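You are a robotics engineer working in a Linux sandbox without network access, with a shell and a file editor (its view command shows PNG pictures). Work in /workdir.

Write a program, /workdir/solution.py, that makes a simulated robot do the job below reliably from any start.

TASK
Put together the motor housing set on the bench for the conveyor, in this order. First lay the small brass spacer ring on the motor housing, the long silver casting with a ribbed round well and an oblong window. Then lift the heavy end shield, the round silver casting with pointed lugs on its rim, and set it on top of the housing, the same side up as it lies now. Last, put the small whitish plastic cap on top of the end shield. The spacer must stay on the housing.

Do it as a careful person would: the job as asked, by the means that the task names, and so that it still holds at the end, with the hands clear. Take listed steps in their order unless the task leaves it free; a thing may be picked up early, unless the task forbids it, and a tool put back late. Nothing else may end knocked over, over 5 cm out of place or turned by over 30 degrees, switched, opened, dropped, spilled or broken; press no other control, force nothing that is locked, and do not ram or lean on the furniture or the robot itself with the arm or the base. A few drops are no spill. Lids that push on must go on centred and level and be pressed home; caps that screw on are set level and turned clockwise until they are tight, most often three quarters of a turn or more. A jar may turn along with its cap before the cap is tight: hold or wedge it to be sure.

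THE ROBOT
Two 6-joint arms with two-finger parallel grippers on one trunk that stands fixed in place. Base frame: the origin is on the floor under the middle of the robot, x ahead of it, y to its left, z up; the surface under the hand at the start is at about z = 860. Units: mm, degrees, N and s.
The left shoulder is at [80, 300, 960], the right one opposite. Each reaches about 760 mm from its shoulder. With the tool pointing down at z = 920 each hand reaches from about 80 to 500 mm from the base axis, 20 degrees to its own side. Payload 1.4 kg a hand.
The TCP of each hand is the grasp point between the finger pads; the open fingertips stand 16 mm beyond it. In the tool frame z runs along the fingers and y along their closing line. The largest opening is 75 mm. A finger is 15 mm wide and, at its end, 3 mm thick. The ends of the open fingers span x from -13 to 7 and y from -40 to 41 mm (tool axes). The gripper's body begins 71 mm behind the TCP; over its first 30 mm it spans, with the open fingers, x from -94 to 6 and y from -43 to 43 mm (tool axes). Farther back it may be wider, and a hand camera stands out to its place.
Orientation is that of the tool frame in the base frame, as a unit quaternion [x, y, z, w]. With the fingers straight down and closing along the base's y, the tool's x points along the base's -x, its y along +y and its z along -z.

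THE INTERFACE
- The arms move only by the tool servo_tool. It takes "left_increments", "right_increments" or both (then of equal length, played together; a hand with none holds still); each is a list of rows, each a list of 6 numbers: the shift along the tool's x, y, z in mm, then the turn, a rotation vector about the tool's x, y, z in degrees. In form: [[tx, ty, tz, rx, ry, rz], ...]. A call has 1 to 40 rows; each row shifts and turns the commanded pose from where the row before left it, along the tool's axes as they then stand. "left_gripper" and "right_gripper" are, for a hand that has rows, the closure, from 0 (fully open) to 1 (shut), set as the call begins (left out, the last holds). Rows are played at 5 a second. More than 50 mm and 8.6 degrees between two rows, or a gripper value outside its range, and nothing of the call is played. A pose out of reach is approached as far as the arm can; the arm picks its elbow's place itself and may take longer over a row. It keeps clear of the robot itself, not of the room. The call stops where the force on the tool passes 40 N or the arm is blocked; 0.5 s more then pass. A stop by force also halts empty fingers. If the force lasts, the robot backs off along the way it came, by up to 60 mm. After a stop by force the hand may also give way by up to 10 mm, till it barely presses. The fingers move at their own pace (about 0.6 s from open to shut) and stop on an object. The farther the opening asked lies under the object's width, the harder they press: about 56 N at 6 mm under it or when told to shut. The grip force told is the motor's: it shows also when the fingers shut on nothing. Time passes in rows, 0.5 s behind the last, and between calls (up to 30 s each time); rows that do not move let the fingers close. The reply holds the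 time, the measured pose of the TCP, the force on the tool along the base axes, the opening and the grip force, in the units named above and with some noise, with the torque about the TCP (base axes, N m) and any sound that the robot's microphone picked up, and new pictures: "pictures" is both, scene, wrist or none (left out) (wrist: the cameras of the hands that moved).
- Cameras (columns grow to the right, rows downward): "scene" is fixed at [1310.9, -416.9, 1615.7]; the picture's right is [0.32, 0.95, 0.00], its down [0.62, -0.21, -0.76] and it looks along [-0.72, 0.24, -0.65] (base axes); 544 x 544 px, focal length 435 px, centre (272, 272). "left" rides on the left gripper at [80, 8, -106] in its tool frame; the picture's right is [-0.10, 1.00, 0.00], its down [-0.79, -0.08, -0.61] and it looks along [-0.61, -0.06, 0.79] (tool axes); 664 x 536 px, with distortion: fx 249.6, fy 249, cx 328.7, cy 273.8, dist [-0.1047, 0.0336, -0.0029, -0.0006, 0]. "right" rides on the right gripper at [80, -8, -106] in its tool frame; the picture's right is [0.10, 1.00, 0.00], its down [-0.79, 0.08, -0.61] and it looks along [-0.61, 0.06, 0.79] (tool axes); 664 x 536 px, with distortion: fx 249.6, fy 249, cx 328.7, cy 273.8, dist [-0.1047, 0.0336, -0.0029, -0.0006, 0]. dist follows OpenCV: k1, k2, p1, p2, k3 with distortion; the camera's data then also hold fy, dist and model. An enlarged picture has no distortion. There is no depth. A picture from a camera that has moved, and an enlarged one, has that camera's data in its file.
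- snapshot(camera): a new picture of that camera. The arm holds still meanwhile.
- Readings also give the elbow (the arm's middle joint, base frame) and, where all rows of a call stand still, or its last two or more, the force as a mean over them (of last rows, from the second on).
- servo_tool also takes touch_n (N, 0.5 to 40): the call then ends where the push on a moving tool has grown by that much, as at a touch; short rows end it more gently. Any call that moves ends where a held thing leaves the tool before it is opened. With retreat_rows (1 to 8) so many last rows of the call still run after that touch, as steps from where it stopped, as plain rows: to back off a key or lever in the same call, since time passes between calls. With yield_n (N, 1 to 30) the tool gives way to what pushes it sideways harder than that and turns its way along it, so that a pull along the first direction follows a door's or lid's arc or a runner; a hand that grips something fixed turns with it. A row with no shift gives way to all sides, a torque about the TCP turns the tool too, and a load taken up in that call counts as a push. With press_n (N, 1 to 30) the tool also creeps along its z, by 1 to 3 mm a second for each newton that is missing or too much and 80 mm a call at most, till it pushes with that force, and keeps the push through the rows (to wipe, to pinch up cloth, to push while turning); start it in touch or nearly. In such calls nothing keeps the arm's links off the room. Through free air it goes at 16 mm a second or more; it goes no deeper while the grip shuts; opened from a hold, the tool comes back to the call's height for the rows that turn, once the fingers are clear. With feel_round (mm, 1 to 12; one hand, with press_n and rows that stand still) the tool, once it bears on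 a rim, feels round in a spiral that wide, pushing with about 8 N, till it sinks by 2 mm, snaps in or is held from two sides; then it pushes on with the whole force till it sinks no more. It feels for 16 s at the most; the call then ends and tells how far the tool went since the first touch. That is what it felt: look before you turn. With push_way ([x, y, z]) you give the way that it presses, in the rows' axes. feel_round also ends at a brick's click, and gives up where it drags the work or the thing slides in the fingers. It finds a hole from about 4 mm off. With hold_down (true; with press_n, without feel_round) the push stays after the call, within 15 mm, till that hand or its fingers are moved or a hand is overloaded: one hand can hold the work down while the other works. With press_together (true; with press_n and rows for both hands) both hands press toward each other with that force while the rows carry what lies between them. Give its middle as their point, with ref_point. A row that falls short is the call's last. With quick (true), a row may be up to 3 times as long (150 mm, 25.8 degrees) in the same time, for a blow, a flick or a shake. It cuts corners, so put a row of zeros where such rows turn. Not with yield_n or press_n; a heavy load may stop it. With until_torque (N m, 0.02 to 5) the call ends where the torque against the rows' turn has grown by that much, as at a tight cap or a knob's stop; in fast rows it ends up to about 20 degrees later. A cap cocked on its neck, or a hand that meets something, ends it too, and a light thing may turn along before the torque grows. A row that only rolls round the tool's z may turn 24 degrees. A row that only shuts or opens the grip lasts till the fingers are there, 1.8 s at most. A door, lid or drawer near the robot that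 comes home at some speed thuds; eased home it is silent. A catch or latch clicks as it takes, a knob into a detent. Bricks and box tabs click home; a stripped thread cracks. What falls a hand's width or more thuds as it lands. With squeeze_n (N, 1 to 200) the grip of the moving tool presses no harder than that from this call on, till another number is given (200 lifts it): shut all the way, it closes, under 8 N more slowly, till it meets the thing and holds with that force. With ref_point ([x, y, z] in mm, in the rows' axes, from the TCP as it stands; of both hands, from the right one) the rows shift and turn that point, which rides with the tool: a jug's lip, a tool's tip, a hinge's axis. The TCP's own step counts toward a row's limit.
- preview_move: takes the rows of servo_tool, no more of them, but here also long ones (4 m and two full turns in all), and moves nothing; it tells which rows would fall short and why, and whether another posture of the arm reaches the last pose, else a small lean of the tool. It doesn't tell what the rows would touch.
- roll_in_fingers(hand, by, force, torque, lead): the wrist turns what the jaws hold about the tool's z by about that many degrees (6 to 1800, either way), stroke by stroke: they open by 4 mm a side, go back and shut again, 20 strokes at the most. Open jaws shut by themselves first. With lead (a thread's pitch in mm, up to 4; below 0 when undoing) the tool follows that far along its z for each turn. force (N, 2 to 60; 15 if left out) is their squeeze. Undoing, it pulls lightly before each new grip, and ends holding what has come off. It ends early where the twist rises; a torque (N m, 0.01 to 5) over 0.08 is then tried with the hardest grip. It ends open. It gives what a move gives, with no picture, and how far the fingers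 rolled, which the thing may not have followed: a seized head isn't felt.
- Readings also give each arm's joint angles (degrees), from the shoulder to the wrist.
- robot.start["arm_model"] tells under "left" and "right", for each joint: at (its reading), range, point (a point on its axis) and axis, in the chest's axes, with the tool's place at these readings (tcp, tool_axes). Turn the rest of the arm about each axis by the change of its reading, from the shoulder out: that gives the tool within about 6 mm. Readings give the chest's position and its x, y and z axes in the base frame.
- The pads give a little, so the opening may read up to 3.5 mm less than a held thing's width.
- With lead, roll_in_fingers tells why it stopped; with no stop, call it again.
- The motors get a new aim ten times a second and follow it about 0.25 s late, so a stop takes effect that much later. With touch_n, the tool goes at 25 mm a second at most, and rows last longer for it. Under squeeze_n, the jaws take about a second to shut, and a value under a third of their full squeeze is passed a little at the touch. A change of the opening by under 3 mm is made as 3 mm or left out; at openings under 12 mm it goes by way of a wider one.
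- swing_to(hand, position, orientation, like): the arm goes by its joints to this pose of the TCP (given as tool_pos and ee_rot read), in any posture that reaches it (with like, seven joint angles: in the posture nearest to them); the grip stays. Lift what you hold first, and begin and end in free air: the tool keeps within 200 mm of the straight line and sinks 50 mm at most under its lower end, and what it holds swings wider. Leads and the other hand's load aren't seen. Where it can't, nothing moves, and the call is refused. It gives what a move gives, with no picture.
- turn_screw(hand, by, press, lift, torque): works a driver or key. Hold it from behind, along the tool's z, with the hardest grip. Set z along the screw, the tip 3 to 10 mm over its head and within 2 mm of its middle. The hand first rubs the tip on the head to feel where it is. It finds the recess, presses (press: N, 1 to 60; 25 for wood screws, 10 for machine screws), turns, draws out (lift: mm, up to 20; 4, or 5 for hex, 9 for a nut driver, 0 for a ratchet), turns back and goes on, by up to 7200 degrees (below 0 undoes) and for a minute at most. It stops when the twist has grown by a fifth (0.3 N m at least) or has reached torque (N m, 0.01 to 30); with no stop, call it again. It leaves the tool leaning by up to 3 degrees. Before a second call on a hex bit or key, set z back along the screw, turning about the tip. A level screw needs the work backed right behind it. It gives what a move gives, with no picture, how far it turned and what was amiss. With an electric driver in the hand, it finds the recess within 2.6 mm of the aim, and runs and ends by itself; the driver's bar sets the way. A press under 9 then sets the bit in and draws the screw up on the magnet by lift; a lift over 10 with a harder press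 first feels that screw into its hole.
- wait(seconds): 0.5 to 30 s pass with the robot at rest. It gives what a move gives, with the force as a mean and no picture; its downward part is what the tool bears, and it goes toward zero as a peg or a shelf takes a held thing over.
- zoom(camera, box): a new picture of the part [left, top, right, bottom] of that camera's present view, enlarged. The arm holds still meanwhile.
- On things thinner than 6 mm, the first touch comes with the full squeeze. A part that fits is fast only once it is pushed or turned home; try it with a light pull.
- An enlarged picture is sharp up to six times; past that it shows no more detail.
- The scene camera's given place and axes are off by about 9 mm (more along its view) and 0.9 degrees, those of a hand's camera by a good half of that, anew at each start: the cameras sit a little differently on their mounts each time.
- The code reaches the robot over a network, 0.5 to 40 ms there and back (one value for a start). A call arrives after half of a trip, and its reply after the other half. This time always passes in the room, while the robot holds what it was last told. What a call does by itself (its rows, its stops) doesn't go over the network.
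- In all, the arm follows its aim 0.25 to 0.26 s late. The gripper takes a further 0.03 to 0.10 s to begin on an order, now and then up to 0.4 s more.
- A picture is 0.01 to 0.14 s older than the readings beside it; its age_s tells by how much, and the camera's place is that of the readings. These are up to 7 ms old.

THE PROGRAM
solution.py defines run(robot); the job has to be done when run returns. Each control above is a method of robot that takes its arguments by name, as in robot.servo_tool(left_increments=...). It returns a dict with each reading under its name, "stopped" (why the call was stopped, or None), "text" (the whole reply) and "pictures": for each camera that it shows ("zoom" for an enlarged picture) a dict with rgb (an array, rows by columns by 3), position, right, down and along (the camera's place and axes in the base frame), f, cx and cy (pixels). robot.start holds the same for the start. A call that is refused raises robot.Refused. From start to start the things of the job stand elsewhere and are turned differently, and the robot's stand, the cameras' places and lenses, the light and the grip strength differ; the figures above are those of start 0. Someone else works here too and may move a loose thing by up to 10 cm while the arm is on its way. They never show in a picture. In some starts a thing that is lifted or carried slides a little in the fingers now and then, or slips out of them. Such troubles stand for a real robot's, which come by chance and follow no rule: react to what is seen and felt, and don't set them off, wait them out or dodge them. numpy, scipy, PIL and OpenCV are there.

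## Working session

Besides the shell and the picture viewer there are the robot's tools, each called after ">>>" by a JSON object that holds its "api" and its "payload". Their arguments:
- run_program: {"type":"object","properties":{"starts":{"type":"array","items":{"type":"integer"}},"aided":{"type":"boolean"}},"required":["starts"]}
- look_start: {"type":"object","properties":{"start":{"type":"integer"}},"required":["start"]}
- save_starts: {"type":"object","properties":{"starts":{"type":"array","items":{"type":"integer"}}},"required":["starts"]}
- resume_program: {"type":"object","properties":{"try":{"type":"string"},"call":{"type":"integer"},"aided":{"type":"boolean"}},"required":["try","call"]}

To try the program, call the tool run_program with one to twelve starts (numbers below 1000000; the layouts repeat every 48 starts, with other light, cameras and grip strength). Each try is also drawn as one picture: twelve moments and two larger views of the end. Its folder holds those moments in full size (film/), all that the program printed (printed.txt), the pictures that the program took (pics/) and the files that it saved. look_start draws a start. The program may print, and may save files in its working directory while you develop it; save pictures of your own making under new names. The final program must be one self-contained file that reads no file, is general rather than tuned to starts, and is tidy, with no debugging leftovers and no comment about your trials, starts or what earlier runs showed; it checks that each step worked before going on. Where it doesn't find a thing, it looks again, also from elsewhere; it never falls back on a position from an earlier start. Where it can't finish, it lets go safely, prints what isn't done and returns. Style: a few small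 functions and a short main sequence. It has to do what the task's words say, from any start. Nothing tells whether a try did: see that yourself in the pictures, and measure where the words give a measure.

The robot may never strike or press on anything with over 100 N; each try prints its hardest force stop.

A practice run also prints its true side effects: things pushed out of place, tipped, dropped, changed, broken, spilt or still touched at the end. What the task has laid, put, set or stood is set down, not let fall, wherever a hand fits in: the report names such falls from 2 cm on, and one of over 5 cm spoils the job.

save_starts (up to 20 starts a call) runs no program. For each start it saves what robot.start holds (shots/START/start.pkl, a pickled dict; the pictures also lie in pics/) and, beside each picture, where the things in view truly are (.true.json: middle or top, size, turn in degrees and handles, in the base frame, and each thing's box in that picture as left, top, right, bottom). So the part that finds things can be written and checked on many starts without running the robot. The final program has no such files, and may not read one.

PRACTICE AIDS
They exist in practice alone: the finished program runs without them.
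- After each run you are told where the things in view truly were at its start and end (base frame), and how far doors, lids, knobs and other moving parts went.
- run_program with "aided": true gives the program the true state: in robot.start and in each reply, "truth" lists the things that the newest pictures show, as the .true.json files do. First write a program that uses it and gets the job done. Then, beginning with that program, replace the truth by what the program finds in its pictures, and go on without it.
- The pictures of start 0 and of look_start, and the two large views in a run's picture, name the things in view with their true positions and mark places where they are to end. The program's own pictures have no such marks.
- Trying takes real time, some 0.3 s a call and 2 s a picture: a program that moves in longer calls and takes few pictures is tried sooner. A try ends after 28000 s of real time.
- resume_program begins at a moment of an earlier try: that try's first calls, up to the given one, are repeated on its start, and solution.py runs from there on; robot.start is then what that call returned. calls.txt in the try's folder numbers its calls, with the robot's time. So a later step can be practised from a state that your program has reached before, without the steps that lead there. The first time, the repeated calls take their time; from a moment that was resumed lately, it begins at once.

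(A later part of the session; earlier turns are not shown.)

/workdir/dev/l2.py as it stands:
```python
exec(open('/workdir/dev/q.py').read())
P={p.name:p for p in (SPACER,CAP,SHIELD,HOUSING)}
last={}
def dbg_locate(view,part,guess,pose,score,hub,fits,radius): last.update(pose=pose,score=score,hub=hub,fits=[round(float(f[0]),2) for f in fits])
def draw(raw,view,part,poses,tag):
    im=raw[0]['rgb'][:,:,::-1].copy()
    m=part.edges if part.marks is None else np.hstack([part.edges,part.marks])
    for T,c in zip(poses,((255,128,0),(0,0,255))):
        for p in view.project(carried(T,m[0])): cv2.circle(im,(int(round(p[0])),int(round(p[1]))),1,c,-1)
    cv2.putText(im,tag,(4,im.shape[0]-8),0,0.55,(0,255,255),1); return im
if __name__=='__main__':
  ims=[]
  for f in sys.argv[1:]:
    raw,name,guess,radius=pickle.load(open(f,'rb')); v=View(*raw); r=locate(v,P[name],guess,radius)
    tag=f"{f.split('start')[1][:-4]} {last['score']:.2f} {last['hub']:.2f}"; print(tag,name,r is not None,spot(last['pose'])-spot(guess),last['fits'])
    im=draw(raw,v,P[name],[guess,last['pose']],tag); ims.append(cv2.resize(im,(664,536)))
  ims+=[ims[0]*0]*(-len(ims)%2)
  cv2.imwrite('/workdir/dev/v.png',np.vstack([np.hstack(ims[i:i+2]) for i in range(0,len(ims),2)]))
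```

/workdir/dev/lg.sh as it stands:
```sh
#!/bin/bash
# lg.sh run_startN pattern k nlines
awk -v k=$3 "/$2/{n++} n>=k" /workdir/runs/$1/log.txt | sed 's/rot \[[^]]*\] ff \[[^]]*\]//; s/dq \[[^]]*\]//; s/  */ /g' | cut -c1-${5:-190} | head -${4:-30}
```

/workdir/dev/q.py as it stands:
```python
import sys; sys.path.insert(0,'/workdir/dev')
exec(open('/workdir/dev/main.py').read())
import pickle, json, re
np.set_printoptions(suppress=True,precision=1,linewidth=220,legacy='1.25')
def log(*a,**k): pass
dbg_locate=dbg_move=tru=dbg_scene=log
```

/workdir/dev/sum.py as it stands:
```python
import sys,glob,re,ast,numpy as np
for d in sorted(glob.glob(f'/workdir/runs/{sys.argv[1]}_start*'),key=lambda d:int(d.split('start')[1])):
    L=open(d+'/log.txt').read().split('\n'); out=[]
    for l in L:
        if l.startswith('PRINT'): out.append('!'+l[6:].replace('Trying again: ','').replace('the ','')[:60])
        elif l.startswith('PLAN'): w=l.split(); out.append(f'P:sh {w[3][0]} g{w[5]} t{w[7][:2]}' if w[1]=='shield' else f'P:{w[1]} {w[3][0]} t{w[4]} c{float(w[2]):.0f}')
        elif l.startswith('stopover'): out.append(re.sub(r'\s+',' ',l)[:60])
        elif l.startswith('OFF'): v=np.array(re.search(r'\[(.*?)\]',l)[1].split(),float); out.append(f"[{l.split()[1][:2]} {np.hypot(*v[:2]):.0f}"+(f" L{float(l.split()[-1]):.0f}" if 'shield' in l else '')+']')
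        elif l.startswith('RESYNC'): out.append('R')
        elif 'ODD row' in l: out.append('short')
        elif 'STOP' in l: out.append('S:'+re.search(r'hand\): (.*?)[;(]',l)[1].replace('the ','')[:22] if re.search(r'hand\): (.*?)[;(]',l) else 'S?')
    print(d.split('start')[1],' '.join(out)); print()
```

```bash
cd /workdir && for x in "037_start19 t=108.2" "037_start17 t=141.6" "037_start20 t=331.3" "036_start5 t=252.1"; do set -- $x; grep -B4 -A3 "$2 " runs/$1/log.txt | sed 's/rot \[[^]]*\]//; s/  */ /g' | cut -c1-260; echo; done
```

```text
 LOC 21 housing from [1103. 630. 1569.] at [679. 237.9 918.9] d [-0. -0. -0.1] lean 0.6 yaw 8.43 score 0.7 hub 0.87 [0.79, 0.22, 0.15, 0.13, 0.17, 0.79, 0.21]
OFF shield [-188.8 -420.3 -11. ] 0.3
 TRUTH [('spacer', [679.0, 245.0, 923.0], -100.0, 0), ('cap', [570.0, 562.0, 870.0], -5.0, 0), ('shield', [490.0, -179.0, 884.0], 52.0, 0), ('housing', [645.0, 240.0, 899.0], 8.0, 0)]
PLAN shield 177.7 left gap 56 tilt 52.0 steps 28 end [552.4 -1.4 953.6]
 t=108.2 l goal [ 337.2 -78.5 1049.9] err [-35.9 5.9 6.8] ff [0. 0. 0.] lag 11 dq [ 0. 5.9 -8.9 5.8 3.7 -6. ] F [-1.4, 5.5, -3.3] w 74.9 g 0.1 ODD row 33 (row 33: joint 4 at its end (1 is at the shoulder); short by 9.0 mm and 5.0 degrees)
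 t=109.9 l goal [383.6 -71.6 990.4] err [-12.4 -3.5 -5. ] ff [0. 0. 0.] lag 15 dq [ 0.7 3.9 -5.4 3.9 3.6 -5.3] F [-1.6, 2.8, -1.6] w 74.9 g 0.0 
 t=110.7 l goal [383.6 -71.6 990.4] err [-4.8 -0.7 -2.4] ff [0. 0. 0.] lag 14 dq [ 0.8 4.6 -7. 5.8 3.3 -5.6] F [-4.0, 11.6, -4.1] w 74.9 g 0.0 
 t=111.4 l goal [383.6 -71.6 990.4] err [-3.1 2.1 -8.1] ff [0. 0. 0.] lag 14 dq [ 0.8 4.4 -6.4 5.4 3.2 -5.4] F [-3.4, 9.8, -3.6] w 74.9 g 0.1 

 t=132.9 r goal [564.3 -53.5 896.3] err [-0.5 1.5 0.5] ff [0. 0. 0.] lag 4 dq [-0.2 0.4 -0.1 -0.1 -0.1 -0.4] F [-5.7, -5.8, -0.8] w 54.8 g 55.0 
 t=135.1 r goal [563.8 -52. 896.8] err [-0.5 0.3 -0.1] ff [0. 0. 0.] lag 3 dq [-0.1 0.9 -1.1 0.6 -0. -0.4] F [-5.1, -3.3, -1.0] w 54.8 g 54.6 
 t=137.4 r grip goal [563.3 -51.5 896.7] err [0. 0. 0.] ff [0. 0. 0.] lag 3 dq [-0.1 0.9 -1.1 0.6 -0. -0.3] F [-4.2, -4.3, -0.7] w 74.8 g 0.1 
 t=139.4 r goal [534.8 -38.7 941.7] err [-1.3 0.7 -5.2] ff [0. 0. 0.] lag 14 dq [-0. -0.4 -1.9 1.1 -0.6 0.2] F [3.4, 3.1, -2.1] w 74.8 g 0.0 
 t=141.6 r goal [ 457.3 -4.4 1056.5] err [ -3.1 -16.1 -17.4] ff [0. 0. 0.] lag 15 dq [ 1.2 3.7 -9.5 8.5 -0.8 2. ] F [-5.7, -8.7, -5.9] w 74.8 g 0.0 ODD row 8 (row 8: joint 4 at its end (1 is at the shoulder); short by 17.0 mm and 0.0 degrees)
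 t=151.5 r goal [ 100.8 -531.5 1166.8] err [ 11.6 -2. -13.7] ff [0. 0. 0.] lag 6 dq [-0.4 -0.5 -0.8 0.4 0.6 -0.5] F [1.4, 0.5, -2.4] w 74.8 g 0.0 
 LOC 17 end shield from [ 381. -607. 1736.] at [ 514.6 -158. 898.3] d [ 0.1 4.5 -17.1] lean 0.56 yaw 10.13 score 0.7 hub 0.83 [0.81, 0.13, 0.12, 0.21, 0.06, 0.81, 0.12]
 LOC 18 housing from [ 381. -607. 1736.] at [667.2 136.2 921.6] d [-0.9 -2.4 2.6] lean 0.42 yaw 178.16 score 0.75 hub 0.91 [0.81, 0.14, 0.18, 0.18, 0.14, 0.81, 0.2]

 t=317.6 l goal [601. 142.7 979.5] err [-0.7 -1.3 -0.1] ff [0. 0. 0.] lag 9 dq [ 0.4 2.2 -2.9 1.6 1.8 -2. ] F [-8.9, 4.0, -1.7] w 35.5 g 53.0 
 t=320.3 l grip goal [600.3 141.9 980.1] err [0. 0. 0.] ff [0. 0. 0.] lag 9 dq [ 0.4 2.2 -3. 1.6 1.6 -2. ] F [-0.7, -0.6, 0.0] w 74.9 g 0.2 
 t=322.2 l goal [ 571.7 128.8 1025.1] err [ 0.3 -1. -5.6] ff [0. 0. 0.] lag 15 dq [-0.1 -0.2 -2. 1.5 2.5 -2. ] F [6.4, -3.6, -0.7] w 74.9 g 0.0 
 t=323.4 l goal [ 546.3 115.8 1060. ] err [-0.4 1.3 -4.9] ff [0. 0. 0.] lag 13 dq [-0.3 1.1 -4.2 3.1 2.5 -2.8] F [-4.5, 3.8, -4.8] w 74.9 g 0.0 
 t=331.3 l goal [ 100.8 531.5 1096.8] err [12.2 14.8 11.2] ff [0. 0. 0.] lag 8 dq [ 0.3 1.1 -2.6 2.9 1.7 -2.4] F [1.7, 1.6, 3.4] w 74.9 g 0.1 
 LOC 36 end shield from [ 152. 588. 1749.] at [645.5 21.6 975.8] d [ 2.7 -8.8 -10.7] lean 0.55 yaw -179.81 score 0.77 hub 0.81 [0.8, 0.2, 0.23, 0.27, 0.27, 0.8, 0.2]
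OFF shield [ 1.4 -3.4 67. ] 0.55
 TRUTH [('cap', [599.0, 230.0, 870.0], -124.0, 0), ('shield', [646.0, 20.0, 962.0], 180.0, 0), ('housing', [687.0, 29.0, 899.0], -178.0, 0)]

 t=244.7 l goal [ 517.7 -151.2 1020. ] err [ 1.1 -1. 0.4] ff [0. 0. 0.] lag 4 dq [ 0.2 -0.4 0.3 0. 0.1 -0.1] F [-3.6, 2.4, 0.5] w 36.7 g 13.8 
 t=247.0 l grip goal [ 519.5 -153. 1009.1] err [0. 0. 0.] ff [0. 0. 0.] lag 14 dq [ 0.2 0.2 -3.1 2.2 0.1 -0.1] F [5.3, -5.5, 2.8] w 61.7 g 0.4 
 t=248.9 l goal [ 495.5 -132.7 1054.1] err [ -0.6 -0. -20. ] ff [0. 0. 0.] lag 28 dq [-0.1 -2.8 0.3 -0.1 0.6 -0.5] F [7.6, -9.4, 4.0] w 61.7 g 0.0 
 t=251.2 l grip goal [ 493.7 -132.8 1034.2] err [0. 0. 0.] ff [0. 0. 0.] lag 28 dq [ 0.1 -2.6 -0.1 -0. 0. -0.4] F [6.0, -5.9, 2.3] w 74.6 g 0.1 
 t=252.1 l goal [ 479.9 -121.1 1060. ] err [ -2.5 0.3 -20.1] ff [0. 0. 0.] lag 28 dq [ 0.1 -3.2 1. -1.1 -0. -0.3] F [-1.8, 3.6, -4.7] w 74.6 g 0.2 
 t=258.0 l goal [ 295.1 300. 1166.8] err [-0.3 -3.4 -0.2] ff [0. 0. 0.] lag 9 dq [ 2.5 -2.2 0.9 -0.6 -2.3 0.7] F [0.0, 0.6, -3.4] w 74.6 g 0.1 
 LOC 31 end shield from [1226. -405. 1584.] at [ 523.3 -132.8 977.2] d [-10. 4.1 -8.8] lean 1.26 yaw 90.72 score 0.57 hub 0.39 [0.54, 0.16, 0.14, 0.17, 0.08, 0.54, 0.14]
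 LOC 32 cap from [1226. -405. 1584.] at [ 508.7 -131.8 990.1] d [-24.7 5.1 -15.9] lean 1.52 yaw -0.01 score 0.81 hub 0.81 [0.81, 0.44, 0.25, 0.24, 0.27]
```

>>> {"api": "run_program", "payload": {"starts": [23,27,30,35,36,37,38,39,40,41,42,43], "aided": true}}

```text
start 23: the program ran to its end; ended at 276 s after 197 calls; force stops 0; side effects: none; picture: runs/039_start23/film.png
truly, at the start (base frame, mm): twelve millimetre brass spacer middle [357.0, 266.0, 866.0], turned 6.0 degrees; motor housing middle [685.0, 119.0, 899.0], turned -177.0 degrees; end shield middle [459.0, -261.0, 884.0], turned 176.0 degrees; blanking cap middle [598.0, 331.0, 870.0], turned -100.0 degrees; steel pinion middle [640.0, -500.0, 871.0], turned -90.0 degrees
truly, at the end (base frame, mm): motor housing middle [685.0, 119.0, 899.0], turned -177.0 degrees; end shield middle [636.0, 107.0, 962.0], turned 176.0 degrees; blanking cap middle [637.0, 112.0, 996.0], turned -120.0 degrees
truly, parts that move: index button slides from 0 (shut) to 4 (open) mm: -0 at the start, -0 to -0 on the way, -0 at the end; line switch turns from -45 (shut) to 45 (open) degrees: 0 at the start, 0 to 0 on the way, 0 at the end; gauge plunger slides from 0 (shut) to 35 (open) mm: -0 at the start, -0 to -0 on the way, -0 at the end; press button slides from 0 (shut) to 4 (open) mm: -0 at the start, -0 to -0 on the way, -0 at the end; end zone switch turns from -45 (shut) to 45 (open) degrees: 0 at the start, 0 to 0 on the way, 0 at the end; kitchen scale tare button slides from 0 (shut) to 2 (open) mm: -0 at the start, -0 to -0 on the way, -0 at the end
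Done.

start 27: the program ran to its end; ended at 388 s after 289 calls; force stops 0; side effects: none; picture: runs/039_start27/film.png
truly, at the start (base frame, mm): twelve millimetre brass spacer middle [556.0, 247.0, 866.0], turned -45.0 degrees; motor housing middle [696.0, -66.0, 899.0], turned -175.0 degrees; end shield middle [523.0, -444.0, 884.0], turned 9.0 degrees; blanking cap middle [652.0, 263.0, 870.0], turned 76.0 degrees; kitchen scale tare button middle [654.0, 495.0, 879.0], slid to -0.0 (shut 0.0, open 2.0); kitchen scale middle [740.0, 550.0, 869.0], turned -90.0 degrees; ball bearing middle [828.0, 283.0, 872.0], turned -90.0 degrees; ball bearing middle [828.0, 188.0, 872.0], turned -70.0 degrees
truly, at the end (base frame, mm): motor housing middle [696.0, -66.0, 899.0], turned -175.0 degrees; end shield middle [650.0, -74.0, 962.0], turned 10.0 degrees; blanking cap middle [650.0, -79.0, 996.0], turned 26.0 degrees
truly, parts that move: kitchen scale tare button slides from 0 (shut) to 2 (open) mm: -0 at the start, -0 to -0 on the way, -0 at the end; line switch turns from -45 (shut) to 45 (open) degrees: 0 at the start, 0 to 0 on the way, 0 at the end; gauge plunger slides from 0 (shut) to 35 (open) mm: -0 at the start, -0 to -0 on the way, -0 at the end; heater start button slides from 0 (shut) to 4 (open) mm: -0 at the start, -0 to -0 on the way, -0 at the end
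Done.

start 30: the program ran to its end; ended at 270 s after 190 calls; force stops 0; side effects: none; picture: runs/039_start30/film.png
truly, at the start (base frame, mm): twelve millimetre brass spacer middle [502.0, 374.0, 866.0], turned 104.0 degrees; motor housing middle [597.0, 95.0, 899.0], turned 2.0 degrees; end shield middle [445.0, -325.0, 884.0], turned -170.0 degrees; blanking cap middle [629.0, 369.0, 870.0], turned 115.0 degrees; kitchen scale tare button middle [604.0, 545.0, 879.0], slid to -0.0 (shut 0.0, open 2.0)
truly, at the end (base frame, mm): twelve millimetre brass spacer middle [635.0, 103.0, 923.0], turned 74.0 degrees; motor housing middle [597.0, 96.0, 899.0], turned 2.0 degrees; end shield middle [639.0, 93.0, 962.0], turned -116.0 degrees; blanking cap middle [634.0, 99.0, 996.0], turned 86.0 degrees
truly, parts that move: kitchen scale tare button slides from 0 (shut) to 2 (open) mm: -0 at the start, -0 to -0 on the way, -0 at the end; heater start button slides from 0 (shut) to 4 (open) mm: -0 at the start, -0 to -0 on the way, -0 at the end; end zone switch turns from -45 (shut) to 45 (open) degrees: 0 at the start, 0 to 0 on the way, 0 at the end; mains switch turns from -45 (shut) to 45 (open) degrees: 45 at the start, 45 to 45 on the way, 45 at the end; line switch turns from -45 (shut) to 45 (open) degrees: 0 at the start, 0 to 0 on the way, 0 at the end; gauge plunger slides from 0 (shut) to 35 (open) mm: -0 at the start, -0 to -0 on the way, -0 at the end; index button slides from 0 (shut) to 4 (open) mm: -0 at the start, -0 to -0 on the way, -0 at the end; press button slides from 0 (shut) to 4 (open) mm: -0 at the start, -0 to -0 on the way, -0 at the end
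Done.

start 35: the program ran to its end; ended at 366 s after 228 calls; force stops 0; side effects: none; picture: runs/039_start35/film.png
truly, at the start (base frame, mm): twelve millimetre brass spacer middle [412.0, 12.0, 866.0], turned -59.0 degrees; motor housing middle [586.0, -186.0, 899.0], turned -3.0 degrees; end shield middle [574.0, -545.0, 884.0], turned -90.0 degrees; blanking cap middle [680.0, 80.0, 870.0], turned 176.0 degrees; kitchen scale middle [740.0, 550.0, 869.0], turned -90.0 degrees
truly, at the end (base frame, mm): motor housing middle [586.0, -185.0, 899.0], turned -3.0 degrees; end shield middle [634.0, -195.0, 962.0], turned -116.0 degrees; blanking cap middle [632.0, -191.0, 996.0], turned 134.0 degrees
truly, parts that move: gauge plunger slides from 0 (shut) to 35 (open) mm: -0 at the start, -0 to -0 on the way, -0 at the end; upper bench drawer slides from 0 (shut) to 380 (open) mm: 0 at the start, 0 to 0 on the way, 0 at the end; end zone switch turns from -45 (shut) to 45 (open) degrees: 0 at the start, 0 to 0 on the way, 0 at the end; mains switch turns from -45 (shut) to 45 (open) degrees: 45 at the start, 45 to 45 on the way, 45 at the end; line switch turns from -45 (shut) to 45 (open) degrees: 0 at the start, 0 to 0 on the way, 0 at the end
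Done.

start 36: the program ran to its end; ended at 647 s after 473 calls; force stops 0; side effects: none; picture: runs/039_start36/film.png
truly, at the start (base frame, mm): twelve millimetre brass spacer middle [432.0, 400.0, 866.0], turned -119.0 degrees; motor housing middle [710.0, 98.0, 899.0], turned -180.0 degrees; end shield middle [624.0, -239.0, 884.0], turned -90.0 degrees; blanking cap middle [763.0, 319.0, 870.0], turned -58.0 degrees; steel pinion middle [740.0, -500.0, 871.0], turned -90.0 degrees; kitchen scale tare button middle [704.0, 745.0, 879.0], slid to -0.0 (shut 0.0, open 2.0)
truly, at the end (base frame, mm): motor housing middle [710.0, 98.0, 899.0], turned 180.0 degrees; end shield middle [656.0, 91.0, 962.0], turned -104.0 degrees; blanking cap middle [650.0, 93.0, 996.0], turned -67.0 degrees
truly, parts that move: kitchen scale tare button slides from 0 (shut) to 2 (open) mm: -0 at the start, -0 to -0 on the way, -0 at the end; gauge plunger slides from 0 (shut) to 35 (open) mm: -0 at the start, -0 to -0 on the way, -0 at the end; end zone switch turns from -45 (shut) to 45 (open) degrees: 0 at the start, 0 to 0 on the way, 0 at the end; mains switch turns from -45 (shut) to 45 (open) degrees: 45 at the start, 45 to 45 on the way, 45 at the end; line switch turns from -45 (shut) to 45 (open) degrees: 0 at the start, 0 to 0 on the way, 0 at the end
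Trying again: the spacer is not where it was.
Trying again: the end shield is not where it was.
Trying again: the end shield is not where it was.
Trying again: the end shield is not where it was.
Trying again: the end shield is not where it was.
Trying again: the end shield is not where it was.
Trying again: the end shield is not where it was.
Trying again: the end shield is not where it was.
Trying again: the part did not stay in the hand.
Done.

start 37: the program ran to its end; ended at 298 s after 211 calls; force stops 0; side effects: none; picture: runs/039_start37/film.png
truly, at the start (base frame, mm): twelve millimetre brass spacer middle [411.0, 54.0, 866.0], turned -147.0 degrees; motor housing middle [557.0, -193.0, 899.0], turned 0.0 degrees; end shield middle [574.0, -523.0, 884.0], turned -90.0 degrees; blanking cap middle [716.0, 135.0, 870.0], turned 119.0 degrees; kitchen scale tare button middle [654.0, 495.0, 879.0], slid to -0.0 (shut 0.0, open 2.0); kitchen scale middle [740.0, 550.0, 869.0], turned -90.0 degrees
truly, at the end (base frame, mm): motor housing middle [557.0, -193.0, 899.0], turned 0.0 degrees; end shield middle [604.0, -199.0, 962.0], turned -102.0 degrees; blanking cap middle [599.0, -197.0, 996.0], turned 73.0 degrees
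truly, parts that move: kitchen scale tare button slides from 0 (shut) to 2 (open) mm: -0 at the start, -0 to -0 on the way, -0 at the end; gauge plunger slides from 0 (shut) to 35 (open) mm: -0 at the start, -0 to -0 on the way, -0 at the end; heater start button slides from 0 (shut) to 4 (open) mm: -0 at the start, -0 to -0 on the way, -0 at the end; mains switch turns from -45 (shut) to 45 (open) degrees: 45 at the start, 45 to 45 on the way, 45 at the end; end zone switch turns from -45 (shut) to 45 (open) degrees: 0 at the start, 0 to 0 on the way, 0 at the end; line switch turns from -45 (shut) to 45 (open) degrees: 0 at the start, 0 to 0 on the way, 0 at the end
Done.

start 38: the program ran to its end; ended at 289 s after 207 calls; force stops 0; side effects: none; picture: runs/039_start38/film.png
truly, at the start (base frame, mm): twelve millimetre brass spacer middle [424.0, 259.0, 866.0], turned -167.0 degrees; motor housing middle [541.0, 37.0, 899.0], turned -5.0 degrees; end shield middle [597.0, -305.0, 884.0], turned -95.0 degrees; blanking cap middle [709.0, 329.0, 870.0], turned -94.0 degrees; kitchen scale tare button middle [654.0, 695.0, 879.0], slid to -0.0 (shut 0.0, open 2.0)
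truly, at the end (base frame, mm): motor housing middle [541.0, 37.0, 899.0], turned -5.0 degrees; end shield middle [589.0, 26.0, 962.0], turned -96.0 degrees; blanking cap middle [587.0, 25.0, 996.0], turned -122.0 degrees
truly, parts that move: kitchen scale tare button slides from 0 (shut) to 2 (open) mm: -0 at the start, -0 to -0 on the way, -0 at the end; gauge plunger slides from 0 (shut) to 35 (open) mm: -0 at the start, -0 to -0 on the way, -0 at the end; heater start button slides from 0 (shut) to 4 (open) mm: -0 at the start, -0 to -0 on the way, -0 at the end; mains switch turns from -45 (shut) to 45 (open) degrees: 45 at the start, 45 to 45 on the way, 45 at the end; end zone switch turns from -45 (shut) to 45 (open) degrees: 0 at the start, 0 to 0 on the way, 0 at the end
Trying again: the cap is not where it was.
Done.

start 39: the program ran to its end; ended at 474 s after 293 calls; force stops 0; side effects: none; picture: runs/039_start39/film.png
truly, at the start (base frame, mm): twelve millimetre brass spacer middle [472.0, 151.0, 866.0], turned 176.0 degrees; motor housing middle [577.0, -78.0, 899.0], turned -1.0 degrees; end shield middle [657.0, -433.0, 884.0], turned 99.0 degrees; blanking cap middle [716.0, 257.0, 870.0], turned -8.0 degrees; kitchen scale tare button middle [704.0, 495.0, 879.0], slid to -0.0 (shut 0.0, open 2.0)
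truly, at the end (base frame, mm): motor housing middle [577.0, -78.0, 899.0], turned -1.0 degrees; end shield middle [616.0, -84.0, 962.0], turned 97.0 degrees; blanking cap middle [618.0, -82.0, 996.0], turned -51.0 degrees
truly, parts that move: kitchen scale tare button slides from 0 (shut) to 2 (open) mm: -0 at the start, -0 to -0 on the way, -0 at the end; gauge plunger slides from 0 (shut) to 35 (open) mm: -0 at the start, -0 to -0 on the way, -0 at the end; heater start button slides from 0 (shut) to 4 (open) mm: -0 at the start, -0 to -0 on the way, -0 at the end; mains switch turns from -45 (shut) to 45 (open) degrees: 45 at the start, 45 to 45 on the way, 45 at the end
Trying again: the spacer is not where it was.
Done.

start 40: the program ran to its end; ended at 673 s after 486 calls; force stops 0; side effects: none; picture: runs/039_start40/film.png
truly, at the start (base frame, mm): twelve millimetre brass spacer middle [415.0, 298.0, 866.0], turned 158.0 degrees; motor housing middle [668.0, 37.0, 899.0], turned 178.0 degrees; end shield middle [552.0, -361.0, 884.0], turned -46.0 degrees; blanking cap middle [621.0, 290.0, 870.0], turned 168.0 degrees; kitchen scale tare button middle [604.0, 545.0, 879.0], slid to -0.0 (shut 0.0, open 2.0); kitchen scale middle [690.0, 600.0, 869.0], turned -90.0 degrees; ball bearing middle [824.0, 283.0, 872.0], turned -70.0 degrees; ball bearing middle [824.0, 378.0, 872.0], turned -90.0 degrees
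truly, at the end (base frame, mm): motor housing middle [668.0, 37.0, 899.0], turned 178.0 degrees; end shield middle [635.0, 37.0, 962.0], turned -37.0 degrees; blanking cap middle [621.0, 290.0, 870.0], turned 168.0 degrees
truly, parts that move: kitchen scale tare button slides from 0 (shut) to 2 (open) mm: -0 at the start, -0 to -0 on the way, -0 at the end; heater start button slides from 0 (shut) to 4 (open) mm: -0 at the start, -0 to -0 on the way, -0 at the end; line switch turns from -45 (shut) to 45 (open) degrees: 0 at the start, 0 to 0 on the way, 0 at the end; end zone switch turns from -45 (shut) to 45 (open) degrees: 0 at the start, 0 to 0 on the way, 0 at the end; gauge plunger slides from 0 (shut) to 35 (open) mm: -0 at the start, -0 to -0 on the way, -0 at the end; press button slides from 0 (shut) to 4 (open) mm: -0 at the start, -0 to -0 on the way, -0 at the end
Trying again: the end shield did not follow the hand.
Trying again: the cap is not where it was.
Trying again: the cap is not where it was.
Trying again: the cap is not where it was.
Trying again: the cap is not where it was.
Trying again: the cap is not where it was.
Trying again: the cap is not where it was.
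Trying again: the cap is not where it was.
Trying again: the cap is not where it was.
Trying again: the cap is not where it was.
Trying again: the cap is not where it was.
Not done: the cap on the end shield (the cap would not stay on the end shield).

start 41: the program ran to its end; ended at 341 s after 219 calls; force stops 0; side effects: none; picture: runs/039_start41/film.png
truly, at the start (base frame, mm): twelve millimetre brass spacer middle [473.0, 247.0, 866.0], turned -89.0 degrees; motor housing middle [486.0, -20.0, 899.0], turned 0.0 degrees; end shield middle [549.0, -426.0, 884.0], turned 164.0 degrees; blanking cap middle [635.0, 227.0, 870.0], turned -94.0 degrees; kitchen scale tare button middle [654.0, 495.0, 879.0], slid to -0.0 (shut 0.0, open 2.0); ball bearing middle [757.0, 328.0, 872.0], turned -90.0 degrees; ball bearing middle [757.0, 233.0, 872.0], turned -70.0 degrees; bearing tray middle [799.0, 280.0, 877.0], turned -90.0 degrees; kitchen scale middle [740.0, 550.0, 869.0], turned -90.0 degrees; ball bearing middle [840.0, 328.0, 872.0], turned -50.0 degrees
truly, at the end (base frame, mm): motor housing middle [486.0, -20.0, 899.0], turned 0.0 degrees; end shield middle [527.0, -24.0, 962.0], turned 143.0 degrees; blanking cap middle [528.0, -21.0, 996.0], turned -113.0 degrees
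truly, parts that move: kitchen scale tare button slides from 0 (shut) to 2 (open) mm: -0 at the start, -0 to -0 on the way, -0 at the end; gauge plunger slides from 0 (shut) to 35 (open) mm: -0 at the start, -0 to -0 on the way, -0 at the end; heater start button slides from 0 (shut) to 4 (open) mm: -0 at the start, -0 to -0 on the way, -0 at the end
Trying again: the spacer is not where it was.
Done.

start 42: the program ran to its end; ended at 454 s after 348 calls; force stops 1, the hardest at 40 N; side effects: none; picture: runs/039_start42/film.png
truly, at the start (base frame, mm): twelve millimetre brass spacer middle [464.0, 333.0, 866.0], turned -145.0 degrees; motor housing middle [712.0, 120.0, 899.0], turned -178.0 degrees; end shield middle [563.0, -281.0, 884.0], turned 28.0 degrees; blanking cap middle [760.0, 315.0, 870.0], turned 104.0 degrees
truly, at the end (base frame, mm): twelve millimetre brass spacer middle [663.0, 124.0, 923.0], turned -161.0 degrees; motor housing middle [712.0, 121.0, 899.0], turned -179.0 degrees; end shield middle [458.0, -79.0, 884.0], turned 37.0 degrees; blanking cap middle [760.0, 315.0, 870.0], turned 104.0 degrees
truly, parts that move: kitchen scale tare button slides from 0 (shut) to 2 (open) mm: -0 at the start, -0 to -0 on the way, -0 at the end; gauge plunger slides from 0 (shut) to 35 (open) mm: -0 at the start, -0 to -0 on the way, -0 at the end
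Trying again: the end shield did not follow the hand.
Trying again: the arm did not get to its place.
Trying again: the arm did not get to its place.
Trying again: the arm did not get to its place.
Trying again: the arm did not get to its place.
Trying again: the arm did not get to its place.
Trying again: the arm did not get to its place.
Trying again: the arm did not get to its place.
Trying again: the arm did not get to its place.
Trying again: the arm did not get to its place.
Trying again: the arm did not get to its place.
Trying again: the arm did not get to its place.
Trying again: the arm did not get to its place.
Trying again: the arm did not get to its place.
Not done: the end shield on the housing, the cap on the end shield (the end shield could not be centred on the housing).

start 43: the program ran to its end; ended at 277 s after 178 calls; force stops 0; side effects: none; picture: runs/039_start43/film.png
truly, at the start (base frame, mm): twelve millimetre brass spacer middle [488.0, 201.0, 866.0], turned -79.0 degrees; motor housing middle [468.0, -20.0, 899.0], turned 0.0 degrees; end shield middle [565.0, -391.0, 884.0], turned -1.0 degrees; blanking cap middle [567.0, 298.0, 870.0], turned -102.0 degrees; kitchen scale tare button middle [604.0, 495.0, 879.0], slid to -0.0 (shut 0.0, open 2.0); ball bearing middle [739.0, 328.0, 872.0], turned -90.0 degrees; ball bearing middle [739.0, 233.0, 872.0], turned -70.0 degrees; bearing tray middle [781.0, 280.0, 877.0], turned -90.0 degrees; kitchen scale middle [690.0, 550.0, 869.0], turned -90.0 degrees; ball bearing middle [822.0, 328.0, 872.0], turned -50.0 degrees
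truly, at the end (base frame, mm): motor housing middle [468.0, -20.0, 899.0], turned 0.0 degrees; end shield middle [519.0, -12.0, 962.0], turned -7.0 degrees; blanking cap middle [522.0, -16.0, 996.0], turned -143.0 degrees
truly, parts that move: kitchen scale tare button slides from 0 (shut) to 2 (open) mm: -0 at the start, -0 to -0 on the way, -0 at the end; heater start button slides from 0 (shut) to 4 (open) mm: -0 at the start, -0 to -0 on the way, -0 at the end; gauge plunger slides from 0 (shut) to 35 (open) mm: -0 at the start, -0 to -0 on the way, -0 at the end
Trying again: the spacer is not where it was.
Done.
```

```bash
cd /workdir && python3 dev/sum.py 039; dev/lg.sh 039_start40 "PLAN cap" 1 24 230
```

```text
23 [sp 320] P:spacer l t44 c44 [sp 2] [sh 410 L1] P:sh r g238 t52 [sh 249 L18] P:sh l g56 t52 [sh 19 L0] P:sh l g56 t44 [sh 8 L1] [ca 229] P:cap l t48 c35 [ca 2] !Done.

27 [sp 327] stopover 114.91 [480. 90. 860.] direct inf P:spacer l t24 c10 [sp 243] P:spacer r t48 c105 [sp 6] [sh 396 L1] P:sh r g56 t40 [sh 251 L18] P:sh r g238 t44 [sh 18 L1] P:sh r g238 t48 [sh 9 L1] [ca 337] stopover 70.16 [480. 60. 860.] direct inf P:cap l t40 c16 [ca 217] P:cap r t52 c54 [ca 1] !Done.

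30 [sp 310] P:spacer l t40 c33 [sp 6] [sh 455 L1] P:sh r g238 t32 [sh 283 L18] P:sh r g56 t52 [sh 49 L1] P:sh l g0 t48 [sh 5 L1] [ca 276] P:cap l t48 c28 [ca 4] !Done.

35 [sp 290] P:spacer r t40 c25 [sp 10] [sh 356 L0] P:sh r g182 t36 [sh 253 L19] P:sh r g0 t44 [sh 20 L0] P:sh r g238 t44 [sh 6 L0] [ca 273] stopover 50.65 [480. 60. 860.] direct inf P:cap l t48 c31 [ca 287] P:cap r t48 c19 [ca 3] !Done.

36 [sp 380] P:spacer l t44 c56 !spacer is not where it was. [sp 316] P:spacer l t44 c60 [sp 8] [sh 336 L1] P:sh r g182 t52 [sh 248 L22] P:sh r g0 t52 [sh 67 L2] P:sh l g182 t52 !end shield is not where it was. [sh 67 L2] P:sh l g182 t52 !end shield is not where it was. [sh 67 L2] P:sh l g182 t52 !end shield is not where it was. [sh 67 L2] P:sh l g182 t52 !end shield is not where it was. [sh 66 L2] P:sh l g182 t52 !end shield is not where it was. [sh 66 L2] P:sh l g182 t52 !end shield is not where it was. [sh 67 L3] P:sh l g182 t52 !end shield is not where it was. [sh 66 L2] P:sh l g182 t52 [sh 16 L0] [ca 250] P:cap l t56 c71 S:held thing left tool !part did not stay in hand. [ca 249] P:cap l t52 c46 [ca 12] P:cap l t56 c63 [ca 8] !Done.

37 [sp 306] P:spacer r t36 c14 [sp 8] [sh 329 L1] P:sh r g182 t36 [sh 255 L20] P:sh r g0 t44 [sh 7 L1] [ca 356] stopover 51.89 [420. 30. 860.] direct inf P:cap l t48 c33 S:held thing left tool [ca 258] P:cap r t44 c22 [ca 2] !Done.

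38 [sp 275] P:spacer l t40 c24 [sp 3] [sh 330 L1] P:sh r g182 t40 [sh 244 L20] P:sh r g0 t44 [sh 19 L1] P:sh r g0 t44 [sh 6 L1] [ca 323] P:cap l t48 c30 !cap is not where it was. [ca 358] P:cap l t48 c29 [ca 3] !Done.

39 [sp 273] P:spacer r t44 c38 !spacer is not where it was. [sp 325] P:spacer r t44 c37 [sp 15] P:spacer r t40 c50 [sp 9] [sh 352 L1] P:sh r g0 t44 [sh 253 L19] P:sh r g182 t48 [sh 17 L1] P:sh r g182 t44 [sh 6 L1] [ca 353] stopover 50.84 [450. 180. 860.] direct inf P:cap l t48 c22 [ca 314] P:cap r t48 c29 [ca 4] !Done.

40 [sp 328] P:spacer l t40 c29 [sp 9] [sh 406 L1] P:sh r g112 t40 [sh 251 L19] P:sh r g293 t48 S:held thing left tool !end shield did not follow hand. [sh 255 L19] P:sh r g293 t48 [sh 9 L1] [ca 256] P:cap l t52 c32 !cap is not where it was. [ca 244] P:cap l t52 c36 !cap is not where it was. [ca 244] P:cap l t52 c39 !cap is not where it was. [ca 244] P:cap l t52 c44 !cap is not where it was. [ca 243] P:cap l t52 c47 !cap is not where it was. [ca 243] P:cap l t52 c49 !cap is not where it was. [ca 243] P:cap l t52 c50 !cap is not where it was. [ca 244] P:cap l t52 c51 !cap is not where it was. [ca 243] P:cap l t52 c57 !cap is not where it was. [ca 243] P:cap l t52 c58 !cap is not where it was. [ca 244] !Not done: cap on end shield (cap would not stay on end shiel

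41 [sp 273] P:spacer l t36 c14 !spacer is not where it was. [sp 278] P:spacer l t36 c18 [sp 6] [sh 399 L0] P:sh r g293 t28 [sh 249 L20] P:sh r g112 t32 [sh 20 L1] P:sh l g56 t44 [sh 2 L1] [ca 268] P:cap l t48 c19 [ca 3] !Done.

42 [sp 293] P:spacer l t48 c83 [sp 9] [sh 414 L0] P:sh r g56 t48 S:held thing left tool !end shield did not follow hand. [sh 449 L0] P:sh r g0 t48 [sh 351 L0] P:sh l g0 t48 S:held thing left tool [sh 288 L1] P:sh l g0 t40 !arm did not get to its place. [sh 288 L0] P:sh l g0 t40 R !arm did not get to its place. [sh 288 L0] P:sh l g0 t40 R !arm did not get to its place. [sh 288 L0] P:sh l g0 t40 R !arm did not get to its place. [sh 288 L0] P:sh l g0 t40 R !arm did not get to its place. [sh 288 L0] P:sh l g0 t40 !arm did not get to its place. [sh 288 L0] P:sh l g0 t40 R !arm did not get to its place. short short [sh 288 L0] P:sh l g0 t40 R !arm did not get to its place. [sh 288 L0] P:sh l g0 t40 R !arm did not get to its place. [sh 288 L0] P:sh l g0 t40 R R !arm did not get to its place. [sh 288 L0] P:sh l g0 t40 R S:force on tool passed i !arm did not get to its place. [sh 288 L0] P:sh l g0 t40 !arm did not get to its place. [sh 288 L0] P:sh l g0 t40 R !arm did not get to its place. !Not done: end shield on housing, cap on end shield (end shie short

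43 [sp 219] P:spacer l t36 c14 !spacer is not where it was. [sp 302] P:spacer l t36 c16 [sp 5] [sh 375 L0] P:sh r g112 t32 [sh 248 L19] P:sh r g293 t36 [sh 7 L0] [ca 318] P:cap l t48 c19 [ca 3] !Done.

PLAN cap 32.41 left 52 -0.72 4.09 [607. 306.8 860. ] [617.1 50.9 986. ]
 t=245.7 l goal [ 493.7 306.8 1037.4] err [ 2.4 1. -1.3] lag 6 F [-2.7, -0.5, 2.3] w 75.0 g 0.2 
 t=247.0 l goal [539.2 306.8 972.4] err [-0.3 3.4 -1. ] lag 7 F [0.0, 0.5, 1.0] w 75.0 g 0.1 
 t=247.7 l goal [539.2 306.8 972.4] err [ 0.4 1.8 -0.5] lag 4 F [1.7, 0.7, 1.2] w 75.0 g 0.1 
 LOC 30 cap from [405. 314. 971.] at [620.8 288.4 854.6] d [ 13.8 -18.4 -25.4] lean 4.78 yaw -0.05 score 0.6 hub 0.69 [0.6, 0.21, -0.01, 0.11, 0.13, 0.6, 0.18]
CLOSE cap 85 play [ 1.2 -5.9 0. ] shift [ 25.1 -16.1 -18.2] corr [11.3 2.2 7.1]
 t=251.8 l goal [595.8 290.7 909.1] err [-1.2 0.6 -0.6] lag 6 F [-8.1, 0.7, 0.1] w 75.0 g 0.0 
 LOC 31 cap from [460. 297. 908.] at [624.7 288.7 860.8] d [3.9 0.3 6.2] lean 4.66 yaw -0.03 score 0.44 hub 0.39 [0.19, 0.44, 0.1, 0.03, 0.02, 0.44, 0.19]
PRINT Trying again: the cap is not where it was.
 t=256.4 l goal [ 510.7 291.1 1028.6] err [ 1.7 -1.6 1.4] lag 7 F [-0.1, 1.3, -1.8] w 75.0 g 0.1 
 t=261.1 l goal [ 240.1 451.1 1166.8] err [-0.4 -2.1 3.7] lag 2 F [2.1, -2.0, -4.2] w 75.0 g 0.1 
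 LOC 32 end shield from [ -32. -668. 1644.] at [626.7 61.5 976.3] d [ 9.6 10.6 -9.7] lean 0.63 yaw -36.94 score 0.68 hub 0.77 [0.74, 0.23, 0.16, 0.18, 0.15, 0.74, 0.18]
 LOC 33 cap from [ -32. -668. 1644.] at [632.4 345.6 849.6] d [ 25.4 38.7 -30.4] lean 1.52 yaw -0.01 score 0.47 hub 0.57 [0.47, 0.18, 0.18, 0.16, 0.19, 0.47, 0.23]
 LOC 34 cap from [ -32. -668. 1644.] at [ 234.4 142. 1007.8] d [-165.6 -128. 127.8] lean 9.58 yaw -0.21 score 0.11 hub 0.1 [0.08, 0.06, 0.11, 0.11, 0.09, 0.11, 0.06]
 LOC 35 cap from [ -32. -668. 1644.] at [276.4 -95.3 875.3] d [-123.6 -115.3 -4.7] lean 0.92 yaw -0.0 score 0.11 hub 0.07 [0.08, 0.09, 0.08, 0.07, 0.09, 0.11, 0.09]
 LOC 36 cap from [ -32. -668. 1644.] at [ 236.5 330.9 1002. ] d [-163.5 -189.1 122. ] lean 9.94 yaw 0.04 score 0.08 hub 0.09 [0.08, 0.07, 0.07, 0.07, 0.07, 0.07, 0.07]
 LOC 37 cap from [ -32. -668. 1644.] at [631.5 344.2 850.7] d [-18.5 74.2 -29.3] lean 1.45 yaw -0.01 score 0.45 hub 0.55 [0.45, 0.17, 0.18, 0.08, 0.16, 0.45, 0.17]
 LOC 38 cap from [ -32. -668. 1644.] at [603.3 -10.1 897.1] d [-46.7 -30.1 17.1] lean 5.05 yaw 0.1 score 0.15 hub 0.19 [0.15, 0.14, 0.11, 0.15, 0.14, 0.15, 0.14]
 LOC 39 cap from [ -32. -668. 1644.] at [606.8 630.3 872. ] d [-43.2 110.3 -8. ] lean 4.76 yaw 0.01 score 0.12 hub 0.08 [0.1, 0.11, 0.09, 0.11, 0.09, 0.11, 0.12]
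 LOC 40 cap from [ -32. -668. 1644.] at [ 285.2 -123.6 852.9] d [-114.8 106.4 -27.1] lean 8.78 yaw -0.27 score 0.11 hub 0.06 [0.1, 0.11, 0.08, 0.09, 0.04, 0.11, 0.08]
 LOC 41 cap from [ -32. -668. 1644.] at [ 475.9 -210.2 1016.6] d [-174.1 19.8 136.6] lean 13.01 yaw -0.61 score 0.07 hub 0.11 [0.07, 0.04, 0.05, 0.07, 0.05, 0.07, 0.04]
 LOC 42 cap from [ -32. -668. 1644.] at [ 277.8 -383.1 859.5] d [-122.2 96.9 -20.5] lean 2.88 yaw 0.04 score 0.18 hub 0.19 [0.17, 0.12, 0.14, 0.1, 0.02, 0.18, 0.1]
 LOC 43 cap from [ -32. -668. 1644.] at [ 717.6 -463.5 937.6] d [67.6 16.5 57.6] lean 3.11 yaw 0.02 score 0.13 hub 0.13 [0.13, 0.06, 0.09, 0.11, 0.11, 0.13, 0.11]
 t=276.3 l goal [ 425.6 304.6 1107.4] err [ 1.4 -3.9 -1.9] lag 3 F [-8.0, -0.5, -6.2] w 75.0 g 0.1 
```

```bash
cd /workdir && grep "LOC.* cap" runs/039_start40/log.txt | awk '{for(i=1;i<=NF;i++) if($i=="score") s=$(i+1); if (s>0.3) print}' | cut -c1-150 | head -14; python3 dev/l2.py runs/039_start40/loc031.pkl runs/039_start40/loc033.pkl
```

```text
 LOC 8 cap from [ -32. -668. 1644.] at [624.6 333.  859.4] d [-25.4  63.  -20.6] lean 0.88 yaw -0.0 score 0.61 hub 0.76 [0.61, 0.25, 0.04, 0.16, 0.05,
 LOC 29 cap from [ -32. -668. 1644.] at [632.1 345.1 850. ] d [ 24.7  38.4 -30. ] lean 1.46 yaw -0.01 score 0.47 hub 0.58 [0.47, 0.15, 0.16, 0.16, 0.1
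 LOC 30 cap from [405. 314. 971.] at [620.8 288.4 854.6] d [ 13.8 -18.4 -25.4] lean 4.78 yaw -0.05 score 0.6 hub 0.69 [0.6, 0.21, -0.01, 0.11, 0.13, 0
 LOC 31 cap from [460. 297. 908.] at [624.7 288.7 860.8] d [3.9 0.3 6.2] lean 4.66 yaw -0.03 score 0.44 hub 0.39 [0.19, 0.44, 0.1, 0.03, 0.02, 0.44, 0
 LOC 33 cap from [ -32. -668. 1644.] at [632.4 345.6 849.6] d [ 25.4  38.7 -30.4] lean 1.52 yaw -0.01 score 0.47 hub 0.57 [0.47, 0.18, 0.18, 0.16, 0.1
 LOC 37 cap from [ -32. -668. 1644.] at [631.5 344.2 850.7] d [-18.5  74.2 -29.3] lean 1.45 yaw -0.01 score 0.45 hub 0.55 [0.45, 0.17, 0.18, 0.08, 0.1
 LOC 44 cap from [ 305.  307. 1162.] at [606.2 294.4 848. ] d [ -0.8 -12.4 -32. ] lean 4.92 yaw -0.01 score 0.62 hub 0.78 [0.62, 0.21, 0.1, 0.03, 0.01
 LOC 45 cap from [408. 334. 974.] at [620.1 287.4 855.1] d [ 13.8  -7.  -24.9] lean 5.31 yaw -0.12 score 0.59 hub 0.69 [0.21, 0.11, 0.59, -0.01, 0.04,
 LOC 46 cap from [452. 325. 902.] at [626.4 287.3 859.1] d [ 6.4 -0.1  4. ] lean 4.23 yaw -0.13 score 0.46 hub 0.42 [0.2, -0.05, 0.05, 0.44, 0.05, 0.4
 LOC 48 cap from [ -32. -668. 1644.] at [632.1 345.2 850. ] d [ 25.9  50.8 -30. ] lean 1.48 yaw -0.01 score 0.46 hub 0.57 [0.46, 0.15, 0.11, 0.18, 0.1
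 LOC 52 cap from [ -32. -668. 1644.] at [632.  345.  850.1] d [-18.   75.  -29.9] lean 1.46 yaw -0.01 score 0.45 hub 0.55 [0.45, 0.16, 0.19, 0.08, 0.1
 LOC 59 cap from [ 304.  306. 1160.] at [606.2 294.6 848.3] d [ -0.    0.2 -31.7] lean 4.95 yaw -0.01 score 0.62 hub 0.78 [0.62, 0.22, 0.05, 0.08, 0.0
 LOC 60 cap from [407. 266. 971.] at [621.2 291.7 855.9] d [ 15.   -2.9 -24.1] lean 4.56 yaw -0.06 score 0.6 hub 0.69 [0.21, 0.6, 0.05, 0.18, 0.11, 0.
 LOC 61 cap from [451. 269. 904.] at [626.3 292.6 860.1] d [5.2 0.9 4.2] lean 3.93 yaw -0.07 score 0.47 hub 0.44 [0.19, 0.16, 0.47, 0.15, 0.12, 0.47, 
40/loc031 0.44 0.39 cap False [3.9 0.3 6.2] [0.19, 0.44, 0.1, 0.03, 0.02, 0.44, 0.19]
40/loc033 0.47 0.57 cap True [ 25.4  38.7 -30.4] [0.47, 0.18, 0.18, 0.16, 0.19, 0.47, 0.23]
```

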